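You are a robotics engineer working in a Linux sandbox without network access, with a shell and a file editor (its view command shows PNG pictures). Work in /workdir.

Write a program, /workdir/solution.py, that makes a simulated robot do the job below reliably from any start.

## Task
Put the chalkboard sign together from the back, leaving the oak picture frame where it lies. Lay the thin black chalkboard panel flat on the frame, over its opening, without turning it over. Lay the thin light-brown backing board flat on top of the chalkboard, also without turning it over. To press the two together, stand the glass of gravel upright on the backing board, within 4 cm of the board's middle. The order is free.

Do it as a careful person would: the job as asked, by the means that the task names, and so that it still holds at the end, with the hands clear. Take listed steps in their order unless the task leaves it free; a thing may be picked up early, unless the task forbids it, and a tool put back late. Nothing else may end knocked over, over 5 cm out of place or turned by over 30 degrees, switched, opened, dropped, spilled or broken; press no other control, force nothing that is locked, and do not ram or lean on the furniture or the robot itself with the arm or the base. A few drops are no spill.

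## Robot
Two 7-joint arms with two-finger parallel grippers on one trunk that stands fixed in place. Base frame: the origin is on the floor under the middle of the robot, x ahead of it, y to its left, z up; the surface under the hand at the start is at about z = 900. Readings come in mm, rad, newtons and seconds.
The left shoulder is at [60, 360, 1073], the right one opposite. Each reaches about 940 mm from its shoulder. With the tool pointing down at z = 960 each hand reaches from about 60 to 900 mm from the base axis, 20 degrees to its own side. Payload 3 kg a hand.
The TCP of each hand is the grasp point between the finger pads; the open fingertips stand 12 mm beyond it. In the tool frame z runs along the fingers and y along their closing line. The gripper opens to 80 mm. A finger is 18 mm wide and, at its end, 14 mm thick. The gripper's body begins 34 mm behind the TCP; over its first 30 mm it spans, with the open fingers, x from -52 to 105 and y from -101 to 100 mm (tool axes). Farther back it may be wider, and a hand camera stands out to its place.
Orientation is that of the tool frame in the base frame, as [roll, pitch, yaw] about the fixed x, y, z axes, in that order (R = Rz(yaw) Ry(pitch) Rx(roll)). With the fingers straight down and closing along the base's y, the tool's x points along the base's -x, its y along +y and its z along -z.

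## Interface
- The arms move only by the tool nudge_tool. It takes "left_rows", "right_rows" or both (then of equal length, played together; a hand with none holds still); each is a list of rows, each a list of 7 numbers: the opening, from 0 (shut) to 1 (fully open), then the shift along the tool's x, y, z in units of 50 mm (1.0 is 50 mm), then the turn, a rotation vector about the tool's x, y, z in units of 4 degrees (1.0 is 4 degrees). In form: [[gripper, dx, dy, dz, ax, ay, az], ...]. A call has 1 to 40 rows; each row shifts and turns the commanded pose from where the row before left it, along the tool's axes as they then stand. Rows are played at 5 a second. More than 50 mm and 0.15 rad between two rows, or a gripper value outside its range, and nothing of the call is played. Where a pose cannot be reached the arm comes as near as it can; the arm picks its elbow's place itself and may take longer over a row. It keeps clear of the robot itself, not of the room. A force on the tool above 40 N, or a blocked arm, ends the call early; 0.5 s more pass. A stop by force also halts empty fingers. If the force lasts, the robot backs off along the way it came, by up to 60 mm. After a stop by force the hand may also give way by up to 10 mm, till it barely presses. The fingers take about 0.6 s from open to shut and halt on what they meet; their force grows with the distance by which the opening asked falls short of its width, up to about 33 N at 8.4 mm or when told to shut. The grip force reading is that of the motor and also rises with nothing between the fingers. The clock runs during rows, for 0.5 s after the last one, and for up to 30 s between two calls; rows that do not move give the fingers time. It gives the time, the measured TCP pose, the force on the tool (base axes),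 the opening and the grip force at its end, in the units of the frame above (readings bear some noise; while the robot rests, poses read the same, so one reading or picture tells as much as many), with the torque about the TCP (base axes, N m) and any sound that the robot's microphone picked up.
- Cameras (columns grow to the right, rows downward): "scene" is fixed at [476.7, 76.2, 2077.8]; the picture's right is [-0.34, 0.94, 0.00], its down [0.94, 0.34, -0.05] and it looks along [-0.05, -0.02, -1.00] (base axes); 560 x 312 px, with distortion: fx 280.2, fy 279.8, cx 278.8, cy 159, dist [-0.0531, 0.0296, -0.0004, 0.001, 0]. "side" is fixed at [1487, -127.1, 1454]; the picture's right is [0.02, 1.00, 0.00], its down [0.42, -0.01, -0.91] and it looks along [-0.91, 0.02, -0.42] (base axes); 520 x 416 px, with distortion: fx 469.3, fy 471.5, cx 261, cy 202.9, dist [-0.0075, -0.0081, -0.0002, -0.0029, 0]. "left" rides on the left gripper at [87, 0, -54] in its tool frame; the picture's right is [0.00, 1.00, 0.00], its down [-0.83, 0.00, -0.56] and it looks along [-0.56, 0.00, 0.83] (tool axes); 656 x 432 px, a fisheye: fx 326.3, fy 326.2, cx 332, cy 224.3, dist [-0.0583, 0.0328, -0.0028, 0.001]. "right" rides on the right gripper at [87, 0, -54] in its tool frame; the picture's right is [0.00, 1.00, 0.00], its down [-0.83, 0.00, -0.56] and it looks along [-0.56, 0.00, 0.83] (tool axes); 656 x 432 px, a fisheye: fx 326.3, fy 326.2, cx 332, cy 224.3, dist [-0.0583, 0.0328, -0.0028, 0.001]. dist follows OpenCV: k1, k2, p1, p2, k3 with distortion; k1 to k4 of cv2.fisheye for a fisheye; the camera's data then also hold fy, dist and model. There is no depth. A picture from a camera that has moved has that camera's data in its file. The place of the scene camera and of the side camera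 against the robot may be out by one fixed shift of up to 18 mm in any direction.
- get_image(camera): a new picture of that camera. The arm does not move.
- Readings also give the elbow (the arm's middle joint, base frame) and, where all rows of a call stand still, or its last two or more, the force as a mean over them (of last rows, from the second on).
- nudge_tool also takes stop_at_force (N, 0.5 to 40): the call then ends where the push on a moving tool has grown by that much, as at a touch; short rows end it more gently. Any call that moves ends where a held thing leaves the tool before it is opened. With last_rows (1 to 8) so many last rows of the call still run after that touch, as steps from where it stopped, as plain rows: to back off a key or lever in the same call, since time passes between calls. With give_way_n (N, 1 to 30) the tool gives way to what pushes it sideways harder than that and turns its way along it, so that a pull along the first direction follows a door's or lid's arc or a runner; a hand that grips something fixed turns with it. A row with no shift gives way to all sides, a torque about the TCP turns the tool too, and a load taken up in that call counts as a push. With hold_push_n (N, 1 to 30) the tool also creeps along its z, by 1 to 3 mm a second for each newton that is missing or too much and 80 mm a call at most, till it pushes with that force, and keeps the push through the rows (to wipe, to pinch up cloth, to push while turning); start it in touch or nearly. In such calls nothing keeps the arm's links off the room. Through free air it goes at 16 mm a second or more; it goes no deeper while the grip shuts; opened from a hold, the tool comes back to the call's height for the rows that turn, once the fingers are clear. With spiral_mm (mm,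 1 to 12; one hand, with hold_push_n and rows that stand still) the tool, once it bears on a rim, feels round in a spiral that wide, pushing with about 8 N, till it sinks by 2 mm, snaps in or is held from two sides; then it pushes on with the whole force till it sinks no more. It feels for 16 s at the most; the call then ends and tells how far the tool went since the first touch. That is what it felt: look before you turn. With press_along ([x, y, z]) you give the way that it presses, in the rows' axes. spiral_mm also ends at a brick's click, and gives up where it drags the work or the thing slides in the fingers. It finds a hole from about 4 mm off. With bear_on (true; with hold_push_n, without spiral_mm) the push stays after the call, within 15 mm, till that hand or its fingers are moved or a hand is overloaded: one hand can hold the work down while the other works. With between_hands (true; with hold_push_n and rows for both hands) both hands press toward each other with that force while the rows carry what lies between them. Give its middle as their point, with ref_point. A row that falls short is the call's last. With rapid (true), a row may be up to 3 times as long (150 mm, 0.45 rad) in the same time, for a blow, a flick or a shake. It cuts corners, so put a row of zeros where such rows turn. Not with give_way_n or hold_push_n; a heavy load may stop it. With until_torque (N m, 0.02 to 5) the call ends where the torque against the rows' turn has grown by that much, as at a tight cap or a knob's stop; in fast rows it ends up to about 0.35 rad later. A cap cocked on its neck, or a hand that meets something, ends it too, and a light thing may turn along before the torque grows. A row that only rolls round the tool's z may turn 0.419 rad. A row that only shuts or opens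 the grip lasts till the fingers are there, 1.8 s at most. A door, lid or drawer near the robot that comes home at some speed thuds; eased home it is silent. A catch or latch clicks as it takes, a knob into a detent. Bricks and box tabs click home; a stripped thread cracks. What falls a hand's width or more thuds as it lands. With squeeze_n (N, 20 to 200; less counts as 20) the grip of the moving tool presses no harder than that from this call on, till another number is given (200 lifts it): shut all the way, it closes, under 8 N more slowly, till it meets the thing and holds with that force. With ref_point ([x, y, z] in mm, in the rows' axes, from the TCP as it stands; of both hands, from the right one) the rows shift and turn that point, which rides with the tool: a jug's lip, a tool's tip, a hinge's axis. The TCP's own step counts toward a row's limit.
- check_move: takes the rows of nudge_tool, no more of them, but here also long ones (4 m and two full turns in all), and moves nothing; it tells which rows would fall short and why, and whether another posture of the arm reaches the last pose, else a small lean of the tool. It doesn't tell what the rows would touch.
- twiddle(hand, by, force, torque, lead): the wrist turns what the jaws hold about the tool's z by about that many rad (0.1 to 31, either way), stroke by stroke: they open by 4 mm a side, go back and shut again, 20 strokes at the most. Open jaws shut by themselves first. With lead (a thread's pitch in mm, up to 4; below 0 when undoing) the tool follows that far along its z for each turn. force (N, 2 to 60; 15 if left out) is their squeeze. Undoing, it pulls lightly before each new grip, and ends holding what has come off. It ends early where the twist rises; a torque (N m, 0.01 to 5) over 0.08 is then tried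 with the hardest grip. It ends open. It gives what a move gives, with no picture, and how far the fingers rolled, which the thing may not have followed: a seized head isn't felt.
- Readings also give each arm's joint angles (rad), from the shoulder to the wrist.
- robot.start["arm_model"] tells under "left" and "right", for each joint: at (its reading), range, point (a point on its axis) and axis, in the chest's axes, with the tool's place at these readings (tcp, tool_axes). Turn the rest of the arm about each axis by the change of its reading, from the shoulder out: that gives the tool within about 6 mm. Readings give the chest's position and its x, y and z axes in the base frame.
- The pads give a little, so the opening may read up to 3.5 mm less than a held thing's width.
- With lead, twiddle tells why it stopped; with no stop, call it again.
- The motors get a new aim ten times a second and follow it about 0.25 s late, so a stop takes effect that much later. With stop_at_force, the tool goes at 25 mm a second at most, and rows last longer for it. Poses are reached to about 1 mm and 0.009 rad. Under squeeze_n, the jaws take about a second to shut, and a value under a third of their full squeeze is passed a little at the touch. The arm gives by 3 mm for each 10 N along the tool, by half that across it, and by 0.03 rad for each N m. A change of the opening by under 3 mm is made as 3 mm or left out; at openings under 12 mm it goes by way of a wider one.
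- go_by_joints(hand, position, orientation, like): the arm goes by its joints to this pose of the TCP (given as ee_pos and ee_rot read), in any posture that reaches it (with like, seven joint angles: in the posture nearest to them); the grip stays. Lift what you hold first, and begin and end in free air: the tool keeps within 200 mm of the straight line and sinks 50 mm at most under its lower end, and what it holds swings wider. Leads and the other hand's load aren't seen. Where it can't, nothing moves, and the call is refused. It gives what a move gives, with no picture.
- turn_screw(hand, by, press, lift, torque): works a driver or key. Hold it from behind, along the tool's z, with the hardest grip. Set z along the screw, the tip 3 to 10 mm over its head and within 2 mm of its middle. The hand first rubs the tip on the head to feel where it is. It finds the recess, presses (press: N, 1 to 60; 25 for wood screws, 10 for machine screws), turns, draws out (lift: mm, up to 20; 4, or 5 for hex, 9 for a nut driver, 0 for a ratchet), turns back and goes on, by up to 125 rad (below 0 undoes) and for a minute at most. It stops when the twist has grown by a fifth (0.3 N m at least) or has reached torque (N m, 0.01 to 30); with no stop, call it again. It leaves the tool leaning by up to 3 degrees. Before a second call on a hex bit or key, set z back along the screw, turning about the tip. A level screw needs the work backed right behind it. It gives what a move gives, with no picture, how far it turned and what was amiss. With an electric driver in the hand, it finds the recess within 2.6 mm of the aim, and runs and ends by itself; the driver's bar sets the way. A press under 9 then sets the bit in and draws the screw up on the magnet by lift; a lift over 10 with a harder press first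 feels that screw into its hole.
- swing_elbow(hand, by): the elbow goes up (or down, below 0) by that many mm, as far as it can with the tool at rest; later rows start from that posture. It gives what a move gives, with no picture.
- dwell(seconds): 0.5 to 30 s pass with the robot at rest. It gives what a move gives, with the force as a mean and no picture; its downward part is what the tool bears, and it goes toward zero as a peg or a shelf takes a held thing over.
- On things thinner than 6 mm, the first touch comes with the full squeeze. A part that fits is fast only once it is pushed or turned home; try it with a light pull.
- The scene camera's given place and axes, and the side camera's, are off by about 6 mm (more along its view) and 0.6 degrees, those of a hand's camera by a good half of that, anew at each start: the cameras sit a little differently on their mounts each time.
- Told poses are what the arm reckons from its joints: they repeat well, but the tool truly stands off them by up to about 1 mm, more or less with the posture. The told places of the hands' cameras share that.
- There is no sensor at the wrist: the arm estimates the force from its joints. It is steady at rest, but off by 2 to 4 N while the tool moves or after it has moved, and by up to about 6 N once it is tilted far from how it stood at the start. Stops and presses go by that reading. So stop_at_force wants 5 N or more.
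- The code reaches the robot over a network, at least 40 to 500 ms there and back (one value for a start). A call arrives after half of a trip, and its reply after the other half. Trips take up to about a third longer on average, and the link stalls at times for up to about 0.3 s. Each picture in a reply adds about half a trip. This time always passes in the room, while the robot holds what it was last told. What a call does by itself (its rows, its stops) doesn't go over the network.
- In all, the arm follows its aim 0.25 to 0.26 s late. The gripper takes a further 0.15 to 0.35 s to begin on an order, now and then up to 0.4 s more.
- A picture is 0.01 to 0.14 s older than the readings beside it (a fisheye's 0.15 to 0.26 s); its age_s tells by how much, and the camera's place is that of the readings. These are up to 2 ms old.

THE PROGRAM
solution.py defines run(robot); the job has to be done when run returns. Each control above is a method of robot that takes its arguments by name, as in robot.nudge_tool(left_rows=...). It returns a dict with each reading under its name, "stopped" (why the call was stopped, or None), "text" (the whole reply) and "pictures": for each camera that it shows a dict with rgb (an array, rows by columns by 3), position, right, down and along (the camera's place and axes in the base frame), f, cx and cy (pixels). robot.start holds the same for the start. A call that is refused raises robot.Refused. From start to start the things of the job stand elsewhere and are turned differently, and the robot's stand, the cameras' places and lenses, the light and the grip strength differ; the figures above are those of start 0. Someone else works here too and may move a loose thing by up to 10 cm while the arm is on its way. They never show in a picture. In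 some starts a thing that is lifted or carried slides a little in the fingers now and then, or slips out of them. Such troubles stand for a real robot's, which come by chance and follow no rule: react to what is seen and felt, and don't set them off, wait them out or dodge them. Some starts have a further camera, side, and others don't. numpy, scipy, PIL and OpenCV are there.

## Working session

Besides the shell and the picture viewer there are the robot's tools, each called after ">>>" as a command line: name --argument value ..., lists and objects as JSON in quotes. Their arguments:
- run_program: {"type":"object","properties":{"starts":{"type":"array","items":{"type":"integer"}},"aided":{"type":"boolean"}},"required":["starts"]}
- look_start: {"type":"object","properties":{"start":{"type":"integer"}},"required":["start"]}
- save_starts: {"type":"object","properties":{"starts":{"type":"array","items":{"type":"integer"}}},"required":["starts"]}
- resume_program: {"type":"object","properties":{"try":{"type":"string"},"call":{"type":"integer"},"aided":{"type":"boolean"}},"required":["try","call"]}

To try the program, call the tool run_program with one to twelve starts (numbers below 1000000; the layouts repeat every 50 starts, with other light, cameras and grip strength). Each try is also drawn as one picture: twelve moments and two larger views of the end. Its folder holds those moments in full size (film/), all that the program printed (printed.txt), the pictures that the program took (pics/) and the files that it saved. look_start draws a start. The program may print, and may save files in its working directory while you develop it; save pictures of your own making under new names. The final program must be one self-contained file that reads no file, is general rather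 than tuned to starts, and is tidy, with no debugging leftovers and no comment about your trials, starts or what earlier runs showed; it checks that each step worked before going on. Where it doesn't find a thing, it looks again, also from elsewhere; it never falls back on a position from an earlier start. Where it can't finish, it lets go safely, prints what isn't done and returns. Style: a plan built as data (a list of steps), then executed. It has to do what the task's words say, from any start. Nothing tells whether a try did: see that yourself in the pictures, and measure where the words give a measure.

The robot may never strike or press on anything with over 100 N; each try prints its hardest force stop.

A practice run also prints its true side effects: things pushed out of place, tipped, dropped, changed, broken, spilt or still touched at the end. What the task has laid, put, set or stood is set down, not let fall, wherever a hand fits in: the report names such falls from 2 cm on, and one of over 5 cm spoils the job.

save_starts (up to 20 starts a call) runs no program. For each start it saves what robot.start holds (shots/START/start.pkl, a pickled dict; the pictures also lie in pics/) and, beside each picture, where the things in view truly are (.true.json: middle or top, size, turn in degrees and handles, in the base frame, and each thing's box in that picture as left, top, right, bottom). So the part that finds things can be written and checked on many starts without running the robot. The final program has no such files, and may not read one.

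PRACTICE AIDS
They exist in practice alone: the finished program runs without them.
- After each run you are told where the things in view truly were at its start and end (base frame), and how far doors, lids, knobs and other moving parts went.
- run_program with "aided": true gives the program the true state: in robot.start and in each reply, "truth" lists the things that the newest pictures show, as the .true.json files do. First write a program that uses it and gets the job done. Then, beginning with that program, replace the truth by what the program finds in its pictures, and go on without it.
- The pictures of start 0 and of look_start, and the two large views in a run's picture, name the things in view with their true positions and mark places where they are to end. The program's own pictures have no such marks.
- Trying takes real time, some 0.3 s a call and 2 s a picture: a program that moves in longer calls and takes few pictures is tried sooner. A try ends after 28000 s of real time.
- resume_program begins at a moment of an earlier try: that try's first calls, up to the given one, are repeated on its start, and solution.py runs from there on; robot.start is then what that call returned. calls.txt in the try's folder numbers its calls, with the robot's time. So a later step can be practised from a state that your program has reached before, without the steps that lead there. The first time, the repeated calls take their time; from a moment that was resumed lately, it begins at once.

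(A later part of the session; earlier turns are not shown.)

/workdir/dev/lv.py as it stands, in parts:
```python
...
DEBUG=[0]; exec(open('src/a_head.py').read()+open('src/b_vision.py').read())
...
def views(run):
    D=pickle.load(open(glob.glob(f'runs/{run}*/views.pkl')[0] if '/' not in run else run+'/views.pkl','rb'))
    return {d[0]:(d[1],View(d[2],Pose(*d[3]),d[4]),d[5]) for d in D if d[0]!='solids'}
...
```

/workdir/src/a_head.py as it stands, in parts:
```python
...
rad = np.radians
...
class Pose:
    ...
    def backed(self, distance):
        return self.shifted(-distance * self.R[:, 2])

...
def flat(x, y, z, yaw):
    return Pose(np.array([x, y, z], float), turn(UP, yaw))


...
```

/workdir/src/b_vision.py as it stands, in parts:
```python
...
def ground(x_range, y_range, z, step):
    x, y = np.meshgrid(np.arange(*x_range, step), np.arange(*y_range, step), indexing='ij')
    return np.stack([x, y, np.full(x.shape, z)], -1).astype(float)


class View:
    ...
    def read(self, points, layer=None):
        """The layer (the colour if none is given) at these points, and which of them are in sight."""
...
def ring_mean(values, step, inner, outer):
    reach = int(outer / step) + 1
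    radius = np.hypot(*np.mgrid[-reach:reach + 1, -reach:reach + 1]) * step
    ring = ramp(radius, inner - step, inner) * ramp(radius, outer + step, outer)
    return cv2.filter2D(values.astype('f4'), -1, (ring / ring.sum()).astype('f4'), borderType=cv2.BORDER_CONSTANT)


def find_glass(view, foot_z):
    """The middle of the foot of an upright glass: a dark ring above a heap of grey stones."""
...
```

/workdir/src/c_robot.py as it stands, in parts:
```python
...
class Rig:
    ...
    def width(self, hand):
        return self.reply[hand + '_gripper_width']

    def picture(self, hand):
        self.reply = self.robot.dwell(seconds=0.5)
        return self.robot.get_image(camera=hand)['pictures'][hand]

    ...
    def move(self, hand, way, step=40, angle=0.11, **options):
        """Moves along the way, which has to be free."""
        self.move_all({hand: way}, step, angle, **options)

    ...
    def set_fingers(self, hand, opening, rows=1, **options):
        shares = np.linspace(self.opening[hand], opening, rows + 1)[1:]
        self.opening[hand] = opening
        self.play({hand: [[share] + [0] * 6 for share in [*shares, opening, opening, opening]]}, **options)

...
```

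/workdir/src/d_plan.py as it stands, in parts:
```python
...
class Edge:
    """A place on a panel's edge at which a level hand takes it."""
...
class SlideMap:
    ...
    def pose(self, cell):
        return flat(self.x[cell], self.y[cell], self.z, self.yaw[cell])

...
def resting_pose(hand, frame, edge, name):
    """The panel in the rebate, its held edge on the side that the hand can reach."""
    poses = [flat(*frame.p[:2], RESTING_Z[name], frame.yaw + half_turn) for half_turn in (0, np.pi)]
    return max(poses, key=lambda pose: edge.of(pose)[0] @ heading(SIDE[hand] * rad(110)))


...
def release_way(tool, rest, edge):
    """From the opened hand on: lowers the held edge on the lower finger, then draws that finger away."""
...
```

```bash
cd /workdir; cat dev/wrap.py; cat dev/lv.py; cat dev/sim.py; cat summ2.py; cat mont.py; ls runs/012_start3 runs/012_start3/film; nproc; free -g
```

```text
# ---- development wrapper
import time, pickle, traceback, collections
np.set_printoptions(precision=1, suppress=True, linewidth=200)
TRUE = {'chalkboard': 'chalkboard panel', 'backing board': 'backing board', 'frame': 'oak picture frame', 'glass': 'glass of gravel'}
TRUTH = {}; CLOCK = [0, 0]; SAVED = []; LOG = open('log.txt', 'w')
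def log(*a): print('%3d %4.0f' % tuple(CLOCK), *a, file=LOG, flush=True)
class Spy:
    def __init__(s, r): s.r = r; s.start = r.start; s.Refused = r.Refused
    def __getattr__(s, n):
        def call(**k):
            rep = getattr(s.r, n)(**k); CLOCK[0] += 1; CLOCK[1] = rep.get('time', CLOCK[1])
            if n == 'get_image':
                for t in rep.get('truth') or []: TRUTH[t['name']] = t
            if rep.get('stopped') and 'as much as was asked' not in rep['stopped']:
                h = 'left' if 'left_rows' in k else 'right'
                log('  stopped:', rep['stopped'][:150], np.array(rep[h + '_ee_pos']), rep[h + '_contact_force'])
            return rep
        return call
def err(name, pose):
    t = TRUTH.get(TRUE[name])
    if not t: return ''
    return 'err %s %.1f | z %s tilt %s' % ((pose.p - t['centre'])[:2], np.degrees(wrap(pose.yaw - rad(t['yaw']), np.pi)), t['centre'][2], t.get('tilt'))
def hook(cls, n, before=None, after=None):
    f = getattr(cls, n)
    def g(s, *a, **k):
        if before: before(s, *a, **k)
        r = f(s, *a, **k)
        if after: after(s, r, *a, **k)
        return r
    setattr(cls, n, g)
def last(tag): return next((d for d in DEBUG[::-1] if isinstance(d, tuple) and isinstance(d[0], str) and d[0] == tag), None)
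def sup(): return next((''.join(str(min(9, int(x * 10))) for x in d[0]) for d in DEBUG[::-1] if isinstance(d, tuple) and np.shape(d[0]) == (4,)), '')
def fmt(p): return '%s %.1f' % (p.p[:2], np.degrees(p.yaw))
hook(Job, 'search_panel', after=lambda s, r, n, v: log(' panel', fmt(r), err(n, r)))
hook(Job, 'locate_rebate', after=lambda s, r, h: log(' frame', h, fmt(s.planner.frame), sup(), err('frame', s.planner.frame)))
hook(Job, 'locate_glass', after=lambda s, r, h: log(' glass', h, r, np.round(DEBUG[-1], 2).tolist(), err('glass', flat(*r, 0))))
hook(Job, 'confirm_panel', after=lambda s, r, n: log(' confirm', last('confirm')[1], sup(), err(n, s.planner.panels[n])))
hook(Job, 'measure_hold', after=lambda s, r, n: log(' hold', r and round(r, 1), sup(), r is not None and err(n, last('hold')[1]), '|| expected', err(n, last('hold')[2])[:22]))
hook(Job, 'drag', before=lambda s, n, g: log(' drag to', fmt(g)))
hook(Job, 'turn_panel', before=lambda s, n, w, e, sl: log(' turn to', fmt(sl[-1]), 'by', e.offset, round(np.degrees(e.slant))))
hook(Job, 'pinch', after=lambda s, r, n, w, e: log(' pinched', e.offset, round(np.degrees(e.slant)), s.rig.width(s.hands[n])))
hook(Job, 'touch_down', after=lambda s, r, h, z: log(' touch %.1f' % (s.rig.pose(h).p[2] - z), last('seat') if z > 920 else ''))
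hook(Job, 'calibrate', after=lambda s, r, h, *a: log(' mount', h, s.mounts[h].p, np.degrees(Rotation.from_matrix(s.mounts[h].R).as_rotvec())))
hook(Job, 'view', after=lambda s, r, h, p=None: p is None and SAVED.append((CLOCK[0], h, r.picture, (s.mounts[h].p, s.mounts[h].R), s.casts[h], dict(TRUTH))))
def traced(step):
    f = step.action
    def g(job, thing):
        log(step.words); del DEBUG[1:]
        try: f(job, thing)
        except Exception as e:
            log('SETBACK', e, dict(collections.Counter(d.split()[0] for d in DEBUG[-300:] if isinstance(d, str)))); raise
        if thing == 'table':
            P = job.planner; log(' edge', P.edge, 'glass', P.glass, err('glass', flat(*P.glass, 0)), 'frame', err('frame', P.frame))
            SAVED.append(('solids', P.solids['glue gun'].tree.data, P.solids['clutter'].tree.data))
        if 'seat' in step.words: log(' seated', last('seat'), err(thing, job.planner.frame))
    step.action = g
for _s in PLAN: traced(_s)
MOST_SETBACKS = 5
_run = run
def run(robot):
    t0 = time.process_time()
    try: _run(Spy(robot))
    finally:
        log('cpu %.0f' % (time.process_time() - t0)); pickle.dump(SAVED, open('views.pkl', 'wb'))
import pickle,sys,time,glob
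DEBUG=[0]; exec(open('src/a_head.py').read()+open('src/b_vision.py').read())
np.set_printoptions(precision=1,suppress=True,linewidth=200)
def views(run):
    D=pickle.load(open(glob.glob(f'runs/{run}*/views.pkl')[0] if '/' not in run else run+'/views.pkl','rb'))
    return {d[0]:(d[1],View(d[2],Pose(*d[3]),d[4]),d[5]) for d in D if d[0]!='solids'}
def tpose(T,n,z): t=T[n]; return flat(*t['centre'][:2],z,rad(t['yaw']))
def rect(v,pose,half=(200,240),step=.6):
    g=pose.place(ground((-half[0],half[0]),(-half[1],half[1]),0,step)); a,ok=v.read(g,v.picture['rgb']); return a[...,::-1].copy()
def sup(): return ''.join(str(min(9,int(x*10))) for x in DEBUG[-1][0])+' %4.1f'%DEBUG[-1][1][3]
"""Offline planner check: a stand-in rig that follows ways with the arm model."""
import pickle,sys,time,collections
sys.path.insert(0,'.'); from summ2 import truth
DEBUG=[0]; exec(''.join(open(f'src/{n}.py').read() for n in('a_head','b_vision','c_robot','d_plan')))
np.set_printoptions(precision=0,suppress=True,linewidth=200)
class Fake(Rig):
    def __init__(s,st):
        class R: start=st
        Rig.__init__(s,R); s.q={h:s.arms[h].home.copy() for h in SIDE}
    def angles(s,h): return s.q[h]
    def pose(s,h): return s.arms[h].forward(s.q[h])[0]
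    def go(s,h,way):
        r=s.arms[h].follow(s.q[h],steps_between(s.pose(h),way,30,0.14)); assert r,'reach'; s.q[h]=r[-1]
def why():
    c=collections.Counter(x.split()[0] for x in DEBUG[1:] if isinstance(x,str)); del DEBUG[1:]; return dict(c)
def world(s,rng=None):
    T=truth(s); st=pickle.load(open(f'shots/{s}/start.pkl','rb')); rig=Fake(st); P=Planner(rig)
    rag=T['cotton rag']['centre']; xe=round((rag[0]-307)/10)*10; y0=round((rag[1]+472)/10)*10
    f=lambda n,z:flat(*T[n]['centre'][:2],z,rad(T[n]['yaw']))
    P.note_table(xe); P.note_frame(f('oak picture frame',921)); P.note_glass(at_height(T['glass of gravel']['centre'],900))
    g=flat(xe+433,y0+293,0,rad(-14))
    pts=[(x,y,z) for x in range(-115,110,10) for y in (-25,0,25) for z in range(1050,1117,11)]+[(x,y,z) for x in range(-105,10,10) for y in (-40,-20,0,20,40) for z in (912,930,945)]+[(x,y,z) for x in range(-80,-20,10) for y in (-20,0,20) for z in range(950,1050,12)]
    P.solids['gun']=Cloud(g.place(pts),22)
    cl=[(xe+240+48*np.cos(a),y0-695+48*np.sin(a),910) for a in np.arange(0,6.3,.2)]+[(xe+x,y0-751+y,910) for x in range(60,140,8) for y in (-20,0,10)]+[(xe+x+22*np.cos(a),y0+724+22*np.sin(a),910) for x in (155,258) for a in np.arange(0,6.3,.4)]+[(xe+265,y0-y,910) for y in range(385,590,10)]
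    P.solids['clutter']=Cloud(np.vstack([np.array(cl),np.array(cl)+(0,0,18)]),12)
    panels={'chalkboard':f('chalkboard panel',902),'backing board':f('backing board',902)}
    for n,p in panels.items(): P.note_panel(n,p)
    for h in SIDE: rig.go(h,[rig.pose(h).raised_to(1260),eye(mirrored(h,470,300,1420),mirrored(h,470,260,900))])
    return rig,P,panels
from itertools import islice
def panel_job(rig,P,h,name,panel,rng):
    o=OTHER[h]; rig.go(o,[eye(mirrored(o,450,80,1400),mirrored(o,450,-200,900))]); log=[]
    for it in range(7):
        why(); es=P.edges_to_take(h,name,panel)
        if not es: return log+['NO LAY',why()]
        for e in es:
            why(); way=P.pickup(h,name,panel,e)
            if way: break
        rest=resting_pose(h,P.frame,e,name)
        if way:
            g=e.grip(h,panel); rig.go(h,way[0]+[g]+way[1]); rig.q[h]=rig.arms[h].with_elbow_raised(rig.q[h]); cw=P.carry_way(h,name,panel.inverse()@g,e,rig.q[h]); rig.go(h,cw)
            log.append(f'pick s{e.offset*SIDE[h]}/{np.degrees(e.slant)*SIDE[h]:.0f} v{len(cw)-2}'); P.note_panel(name,rest)
            pr=cw[-1].shifted(-UP*HOVER); rig.go(h,[pr,*release_way(pr,rest,e)]); rig.go(o,[eye(mirrored(o,470,300,1420),mirrored(o,470,260,900))])
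            for dy,z in ((60,1390),(60,1330),(120,1330)):
                way,_=P.route(h,eye(np.array([min(rest.p[0],500),rest.p[1]+SIDE[h]*dy,z]),rest.p))
                if way: break
            if not way: return log+['NO LOOK',why()]
            rig.go(h,way); way,_=P.route(h,Pose(at_height(rest.p,975),pointing(0,np.pi/2)))
            if not way: return log+['NO SEAT',why()]
            rig.go(h,way); way,_=P.route(h,eye(mirrored(h,470,300,1420),mirrored(h,470,260,900))); rig.go(h,way); return log
        w=why(); M=SlideMap(P,h,name,panel,es); t=P.turning(h,name,panel,es,M)
        if t:
            way,pe,slide=t
            rig.go(h,way+[pe.grip(h,p) for p in [panel]+slide]+[pe.grip(h,slide[-1]).backed(50)]); log.append(f'turn {np.degrees(wrap(slide[-1].yaw-panel.yaw)):.0f} {slide[-1].p[:2]}'); panel=slide[-1]
        else:
            w=why(); d=P.dragging(name,panel,M)
            if d is None: return log+['NO DRAG',why()]
            r=P.rubbing(h,name,panel,d)
            if not r: return log+['NO DRAG ROUTE',why()]
            sh=d.p-panel.p; tw=wrap(d.yaw-panel.yaw)
            rig.go(h,r[0]+[r[0][-1].raised_to(917),r[1]])
            panel=panel.turned(panel.p,UP,tw*rng.uniform(.3,1.1)).shifted(sh*rng.uniform(.87,.96)); log.append(f'drag {sh[:2]} {np.degrees(tw):.0f}')
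            way,_=P.route(h,eye(np.array([max(panel.p[0],420),panel.p[1]-SIDE[h]*50,1380]),panel.p))
            if not way: return log+['NO PANEL LOOK',why()]
            rig.go(h,way)
        P.note_panel(name,panel)
    return log+['LOOP',w]
def glass_job(rig,P):
    foot=at_height(P.frame.p,941)
    for h in sorted(SIDE,key=lambda h:np.linalg.norm(P.glass-mirrored(h,*SHOULDER))):
        r=P.glass_pickup(h,foot)
        if r: return h,'pitch %.0f swing %.0f flip %d'%(np.degrees(np.arcsin(-r[1].R[2,2])),np.degrees(bearing(r[2])-bearing(P.glass-mirrored(h,*SHOULDER))),r[1].R[2,0]>0),len(r[0])
    return 'NO GLASS',why()
if __name__=='__main__':
  for s in map(int,sys.argv[1:]):
    rig,P,panels=world(s); t0=time.time(); rng=np.random.default_rng(s)
    a=panel_job(rig,P,'left','chalkboard',panels['chalkboard'],rng); 
    rig.q['left']=rig.arms['left'].posture_for(eye(mirrored('left',470,300,1420),mirrored('left',470,260,900)))
    b=panel_job(rig,P,'right','backing board',panels['backing board'],rng); t1=time.time()
    for h in SIDE: rig.q[h]=rig.arms[h].posture_for(eye(mirrored(h,470,300,1420),mirrored(h,470,260,900)))
    why(); g=glass_job(rig,P)
    print(s,*a,'||',*b,'||',*g,'%.0f %.0f'%(t1-t0,time.time()-t1),flush=True)
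import json,glob,pickle
def truth(s):
    T={}
    for f in glob.glob(f'shots/{s}/pics/*.true.json'):
        d=json.load(open(f))
        L=d if isinstance(d,list) else d.get('things',d)
        for t in L: T[t['name']]=t
    return T
if __name__=='__main__':
  for s in range(18,30):
    T=truth(s)
    f=lambda n:'(%4d,%4d,%4d)'%(T[n]['centre'][0],T[n]['centre'][1],T[n]['yaw']) if n in T else '?'
    g=T['cordless glue gun']['centre'] if 'cordless glue gun' in T else [433,293]
    st=pickle.load(open(f'shots/{s}/start.pkl','rb'))
    print('%2d xe %d y0 %3d'%(s,g[0]-433,g[1]-293),'C',f('chalkboard panel'),'F',f('oak picture frame'),'B',f('backing board'),'G',f('glass of gravel'),'side' in st['pictures'])
  print(list(truth(19)))
  print(truth(0)['glass of gravel'])
import cv2,numpy as np,sys
def mont(files,cols,out,scale=1):
    ims=[cv2.imread(f) for f in files]
    h=max(i.shape[0] for i in ims);w=max(i.shape[1] for i in ims)
    rows=(len(ims)+cols-1)//cols
    M=np.zeros((rows*h,cols*w,3),np.uint8)
    for k,i in enumerate(ims):
        cv2.putText(i,files[k][-32:],(2,12),0,0.4,(0,255,255),1)
        M[k//cols*h:k//cols*h+i.shape[0],k%cols*w:k%cols*w+i.shape[1]]=i
    if scale!=1: M=cv2.resize(M,None,fx=scale,fy=scale,interpolation=cv2.INTER_CUBIC if scale>1 else cv2.INTER_AREA)
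    cv2.imwrite(out,M)
if __name__=='__main__':
    mont(sys.argv[4:],int(sys.argv[2]),sys.argv[1],float(sys.argv[3]))
runs/012_start3:
calls.txt
film
film.png
log.txt
pics
printed.txt
solution.py
views.pkl

runs/012_start3/film:
00_0s.png
01_18s.png
02_41s.png
03_59s.png
04_90s.png
05_108s.png
06_137s.png
07_162s.png
08_204s.png
09_243s.png
10_308s.png
11_353s.png
2
               total        used        free      shared  buff/cache   available
Mem:               3           0           3           0           0           3
Swap:              0           0           0
```

```bash
cd /workdir; cat runs/012_start3/log.txt; cat runs/012_start3/printed.txt; sed -n 118,142p runs/012_start3/calls.txt | cut -c1-220; ls runs/012_start3/pics | head -50
```

```text
  0    0 find the things on the table
 11   18  mount left [ 2.2 -4.3  5.3] [ 0.1  0.1 -0. ]
 17   29  mount right [-1.4  3.6 -4.2] [-0.2  0.2  0. ]
 22   37  edge 362.0 glass [862.  14. 900.] err [ 1. -2.] 26.0 | z 950.0 tilt 0 frame err [-0.5  1.6] 0.1 | z 921.0 tilt 0
 22   37 slide the chalkboard to the table's edge
 25   41  panel [468.8 409.1] -0.0 err [-1.2 -0.9] -0.0 | z 901.0 tilt 0
 26   44  drag to [412. 448.] -0.0
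 28   52  touch 15.4 
 30   54  confirm 2.7 5099 err [-1.2 -0.9] -0.0 | z 901.0 tilt 0
 35   63  panel [413.3 446.4] 0.1 err [-1.7 -0.6] 0.1 | z 901.0 tilt 0
 35   63  turn to [400. 448.] 33.1 by 109.5 15
 38   72  confirm 3.3 9299 err [-1.7 -0.6] 0.1 | z 901.0 tilt 0
 40   77  pinched 109.5 15 2.4
 43   84 pick up the chalkboard
 46   91  confirm 4.7 9699 err [-3. -2.] 0.1 | z 901.0 tilt 0
 48   96  pinched 0 0 2.4
 52  102 lay the chalkboard on the frame
 55  106  frame right [531.5  -0.3] -0.1 8658 err [ 1.5 -0.3] -0.1 | z 921.0 tilt 0
 60  115  hold 6.1 7999 err [2.2 0.6] -0.0 | z 1057.0 tilt 1 || expected err [-2.9 -0.4] -0.3 |
 63  119  hold 0.5 9999 err [ 1.7 -0.1] -0.0 | z 1003.0 tilt 15 || expected err [ 1.4 -0.3] 0.0 | 
 69  134 seat the chalkboard in the rebate
 72  139  panel [530.7  -2.5] -0.1 err [ 0.7 -1.5] -0.1 | z 938.0 tilt 0
 74  146  touch 15.3 ('seat', array([-0.7, -2.3]), -0.03)
 79  155  panel [530.5  -2.3] -0.1 err [ 0.5 -1.3] -0.1 | z 938.0 tilt 0
 81  162  touch 15.3 ('seat', array([-1. , -2.1]), -0.0)
 86  170  panel [531.8  -0.9] -0.0 err [1.8 0.1] -0.0 | z 938.0 tilt 0
 87  174  seated ('seat', array([ 0.3, -0.6]), 0.06) err [1.5 0.7] -0.1 | z 938.0 tilt 0
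 87  174 slide the backing board to the table's edge
 90  176  panel [ 470.6 -401.8] -0.1 err [ 0.6 -1.8] -0.1 | z 901.0 tilt 0
 91  180  drag to [ 412. -448.] -0.1
 93  187  touch 14.7 
 95  188  confirm 3.0 4792 err [ 0.6 -1.8] -0.1 | z 901.0 tilt 0
100  198  panel [ 414.6 -445.8] 0.2 err [ 0.6 -1.8] 0.2 | z 901.0 tilt 0
100  198  turn to [ 400. -448.] -32.8 by -109.5 -15
103  206  confirm 2.5 9995 err [ 0.6 -1.8] 0.2 | z 901.0 tilt 0
105  211  pinched -109.5 -15 1.7
108  218 pick up the backing board
111  223  confirm 5.8 9998 err [ 0. -5.] -0.8 | z 901.0 tilt 0
113  229  pinched 0 0 1.7
117  234 lay the backing board on the frame
120  239  frame left [528.7  -1.8] 0.1 9999 err [-1.3 -1.8] 0.1 | z 921.0 tilt 0
125  248  hold 6.8 7999 err [-0.9 -1.8] -0.5 | z 1062.0 tilt 0 || expected err [ 3.2 -3.9] -1.1 |
128  252  hold 1.0 9999 err [-1.2 -1.4] -0.3 | z 1007.0 tilt 15 || expected err [-1.1 -1.6] -0.5 |
134  267 seat the backing board in the rebate
137  272  panel [528.4 -81. ] -0.6 err [-1.6 -3. ] 0.4 | z 942.0 tilt 1
139  279  touch 17.2 ('seat', array([ -0.3, -79.2]), -0.7)
144  293  panel [530.1  -8.8] -0.0 err [-0.9 -1.8] -0.0 | z 942.0 tilt 0
146  300  touch 17.0 ('seat', array([ 1.4, -7. ]), -0.13)
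151  309  panel [528.4  -2.1] -0.0 err [-0.6 -1.1] -0.0 | z 940.0 tilt 0
152  312  seated ('seat', array([-0.3, -0.3]), -0.13) err [-0.3 -0.8] 0.1 | z 940.0 tilt 0
152  312 pick up the glass
155  316  glass left [859.5  15.5 900. ] [0.6800000071525574, 0.18000000715255737] err [-1.5 -0.5] 26.0 | z 950.0 tilt 0
161  330 stand the glass on the backing board
169  346 check the sign
172  350  glass left [528.5  -2.  941. ] [0.6000000238418579, 0.12999999523162842] err [-1.5  0. ] 26.0 | z 991.0 tilt 0
173  353 cpu 14
The sign is put together and the glass stands on it.
118 237.6 s nudge_tool
119 238.9 s dwell
120 239.2 s get_image
121 240.7 s nudge_tool
122 243.3 s nudge_tool
123 246.6 s nudge_tool
124 247.9 s dwell
125 248.3 s get_image
126 250.5 s nudge_tool
127 251.9 s dwell
128 252.2 s get_image
129 254.1 s nudge_tool
130 255.5 s nudge_tool
131 258.8 s nudge_tool
132 262.6 s nudge_tool
133 265.9 s nudge_tool
134 267.3 s nudge_tool
135 270.3 s nudge_tool
136 271.8 s dwell
137 272.1 s get_image
138 275.3 s nudge_tool
139 279.1 s nudge_tool
140 287.5 s nudge_tool
141 289.1 s nudge_tool
142 291.6 s nudge_tool
000_left.json
000_left.png
000_right.json
000_right.png
000_scene.json
000_scene.png
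000_side.json
000_side.png
003_left.json
003_left.png
006_right.json
006_right.png
010_left.json
010_left.png
014_left.json
014_left.png
018_right.json
018_right.png
022_right.json
022_right.png
026_left.json
026_left.png
028_right.json
028_right.png
032_left.json
032_left.png
039_right.json
039_right.png
045_left.json
045_left.png
049_right.json
049_right.png
060_right.json
060_right.png
068_right.json
068_right.png
071_right.json
071_right.png
078_right.json
078_right.png
081_right.json
081_right.png
093_right.json
093_right.png
102_right.json
102_right.png
111_right.json
111_right.png
115_right.json
115_right.png
```

```bash
cd /workdir; cat > dev/t_release.py <<'EOF'
import pickle
np.set_printoptions(precision=1, suppress=True, linewidth=200)
class R2(Rig):
    def __init__(s, robot):
        s.robot=robot; s.reply=robot.start; s.opening={'left':1.0,'right':0.0}
def run(robot):
    rig=R2(robot); hand='right'
    def show(tag):
        rep=robot.get_image(camera='left')
        robot.get_image(camera='side') if False else None
        t=[t for t in rep['truth'] if t['name']=='backing board']
        p=rig.pose(hand); lower=-p.R[:,1]*np.sign(p.R[2,1]); tip=p.p+12*p.R[:,2]+lower*rig.width(hand)/2
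        print(tag,'tip',tip,'pitch %.0f'%np.degrees(np.arcsin(-p.R[2,2])),t and (t[0]['centre'],t[0]['yaw'],t[0].get('tilt')),rig.reply['right_contact_force'])
    frame=flat(528.7,-1.8,937,rad(0.1))
    edge=Edge(1); rest=resting_pose(hand,frame,edge,'backing board')
    show('start')
    way=release_way(rig.pose(hand),rest,edge)
    rig.set_fingers(hand,1,rows=7); show('open')
    for k,p in enumerate(way):
        rig.move(hand,[p],step=5 if k<2 else 3,angle=0.04); show('way%d'%k)
    rig.move(hand,[way[-1].backed(40)],step=15); show('backed')
EOF
(cat src/a_head.py; echo 'DEBUG=[0]'; cat src/b_vision.py src/c_robot.py src/d_plan.py dev/t_release.py) > solution.py; python3 -m py_compile solution.py
```

```text
(no output)
```

>>> resume_program --try "012_start3" --call 130 --aided true

```text
start 3: the program ran to its end; ended at 274 s after 15 calls; force stops 0; side effects: backing is still touched; picture: runs/013_start3/film.png
truly, at the start (base frame, mm): chalkboard panel middle [470.0, 410.0, 901.0], turned 0.0 degrees; oak picture frame middle [530.0, 0.0, 921.0], turned 0.0 degrees; backing board middle [470.0, -400.0, 901.0], turned 180.0 degrees; glass of gravel middle [861.0, 16.0, 950.0], turned -26.0 degrees; cordless glue gun middle [793.0, 292.0, 1025.0], turned -14.0 degrees; glue gun trigger middle [771.0, 298.0, 1038.0], slid to -0.0 (shut 0.0, open 14.0); battery pack middle [746.0, 304.0, 923.0], turned -14.0 degrees; cotton rag middle [667.0, -472.0, 907.0], its own corners [[623.0, -385.0, 907.0], [632.0, -588.0, 909.0], [744.0, -560.0, 901.0], [693.0, -358.0, 901.0]], 44% lying open
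truly, at the end (base frame, mm): chalkboard panel middle [530.0, -1.0, 938.0], turned 0.0 degrees; oak picture frame middle [530.0, 0.0, 921.0], turned 0.0 degrees; backing board middle [530.0, -63.0, 971.0], turned 180.0 degrees; glass of gravel middle [861.0, 16.0, 950.0], turned -26.0 degrees; cotton rag middle [667.0, -472.0, 907.0], its own corners [[623.0, -385.0, 907.0], [632.0, -588.0, 909.0], [744.0, -560.0, 901.0], [693.0, -358.0, 901.0]], 44% lying open; cordless glue gun middle [793.0, 292.0, 1025.0], turned -14.0 degrees; glue gun trigger middle [771.0, 298.0, 1038.0], slid to -0.0 (shut 0.0, open 14.0); lettering sheet middle [855.0, -462.0, 900.0], its own corners [[719.0, -350.0, 900.0], [712.0, -565.0, 900.0], [991.0, -575.0, 900.0], [998.0, -359.0, 900.0]], 100% lying open; battery pack middle [746.0, 304.0, 923.0], turned -14.0 degrees
truly, parts that move: glue gun trigger slides from 0 (shut) to 14 (open) mm: -0 at the start, -0 to -0 on the way, -0 at the end
start tip [ 532.5 -137.5 1020.7] pitch 15 ([531.0, 4.0, 984.0], 180.0, 15) [-0.9, 2.3, -2.8]
open tip [ 532.5 -148.1  982.9] pitch 15 ([531.0, -2.0, 965.0], 180.0, 8) [-1.1, 1.4, -2.4]
way0 tip [ 532.4 -150.1  972.9] pitch 30 ([531.0, -1.0, 962.0], 180.0, 7) [-1.6, 0.8, -2.5]
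way1 tip [ 532.5 -158.5  959.3] pitch 48 ([531.0, -5.0, 957.0], 180.0, 6) [-0.4, -0.4, -2.2]
way2 tip [ 532.5 -167.9  955.5] pitch 48 ([531.0, -15.0, 955.0], 180.0, 5) [-1.5, 1.3, -2.3]
way3 tip [ 532.6 -175.1  951.7] pitch 48 ([531.0, -21.0, 953.0], 180.0, 4) [-0.5, 0.1, -1.0]
way4 tip [ 532.5 -188.6  957.3] pitch 48 ([531.0, -35.0, 956.0], 180.0, 5) [-0.4, 2.1, -3.4]
backed tip [ 531.5 -215.   986.5] pitch 48 ([530.0, -63.0, 971.0], 180.0, 10) [-0.9, 0.0, -3.5]
```

```bash
cd /workdir; ls runs/013_start3/pics runs/013_start3/film; python3 - <<'EOF'
import cv2,numpy as np,glob
a=cv2.imread('start0/pics/000_left.png'); 
f=sorted(glob.glob('runs/013_start3/pics/*left.png'))
b=cv2.imread(f[-3])
A=cv2.resize(a[250:432,100:560],None,fx=2.5,fy=2.5,interpolation=cv2.INTER_CUBIC)
B=cv2.resize(b[60:300,100:560],None,fx=2.5,fy=2.5,interpolation=cv2.INTER_CUBIC)
cv2.imwrite('v/a.png',np.vstack([A,B]))
EOF
```

```text
runs/013_start3/film:
00_0s.png
01_18s.png
02_35s.png
03_54s.png
04_77s.png
05_96s.png
06_121s.png
07_146s.png
08_170s.png
09_204s.png
10_243s.png
11_274s.png

runs/013_start3/pics:
163_left.json
163_left.png
166_left.json
166_left.png
168_left.json
168_left.png
170_left.json
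170_left.png
172_left.json
172_left.png
174_left.json
174_left.png
176_left.json
176_left.png
179_left.json
179_left.png
```

View /workdir/v/a.png

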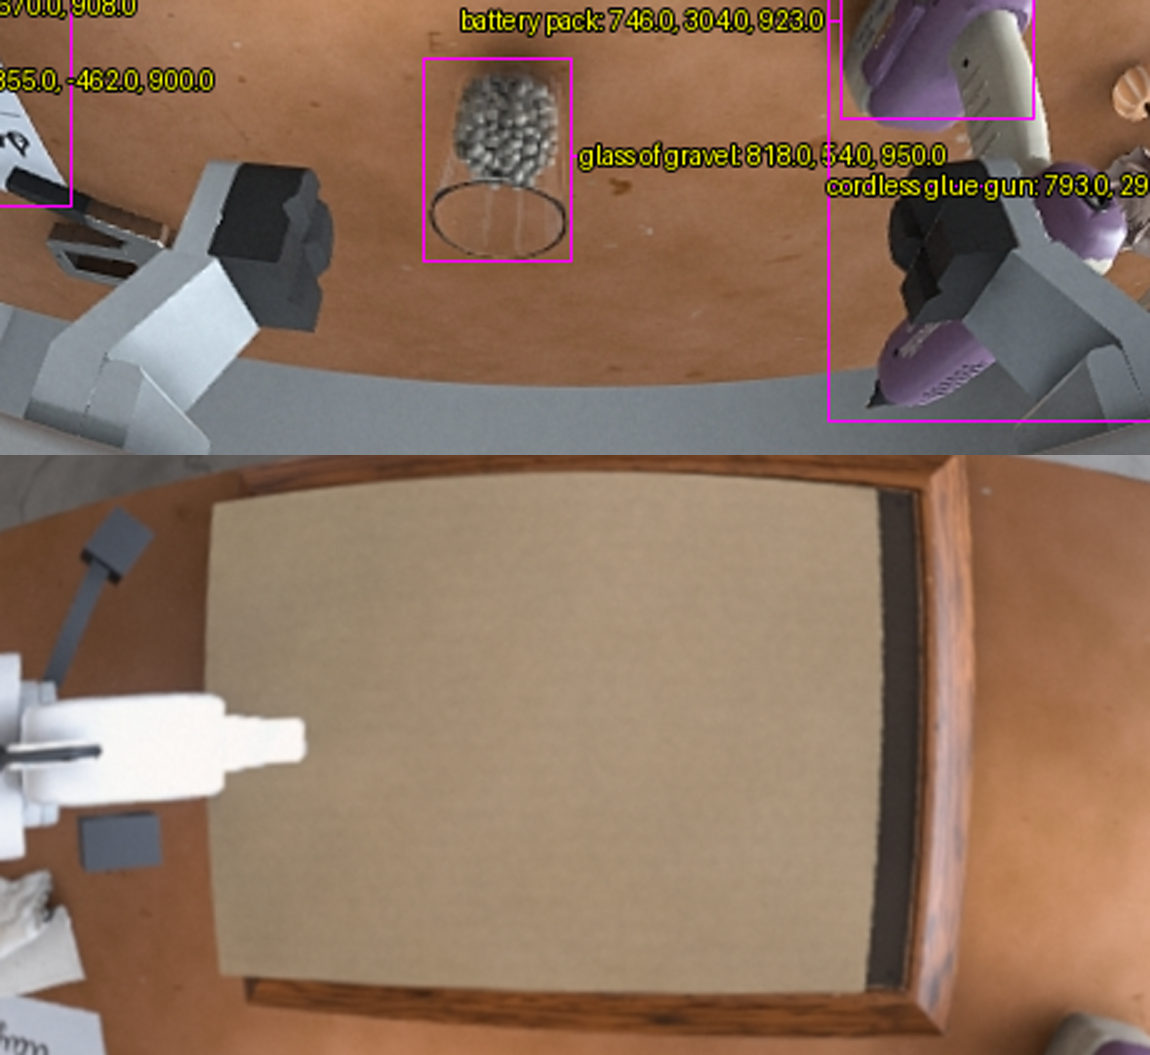

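```bash
cd /workdir; cat > dev/tg2.py <<'EOF'
exec(open('dev/lv.py').read())
V=views('012'); print(sorted(V)[-4:])
k=sorted(V)[-2]; h,v,T=V[k]; print(T['glass of gravel']['centre'], v.camera.p)
cv2.imwrite('v/a.png',v.picture['rgb'][...,::-1])
print(find_glass(v,900),DEBUG[-1])
x,y=861,16
grid=ground((x-70,x+70),(y-70,y+70),1000,0.5)
dark,seen=v.read(grid,v.dark_lines)
s=ring_mean(np.tanh(dark/0.06)*seen,0.5,36,37); print(s.max(),grid[np.unravel_index(s.argmax(),s.shape)],seen.mean())
EOF
python3 dev/tg2.py
```

```text
[151, 155, 158, 172]
[861.0, 16.0, 950.0] [ 739.8   68.4 1051.3]
None (np.float32(0.1044855), np.float32(0.034219142))
0.40636608 [ 862.5   15.5 1000. ] 0.9858035714285714
```

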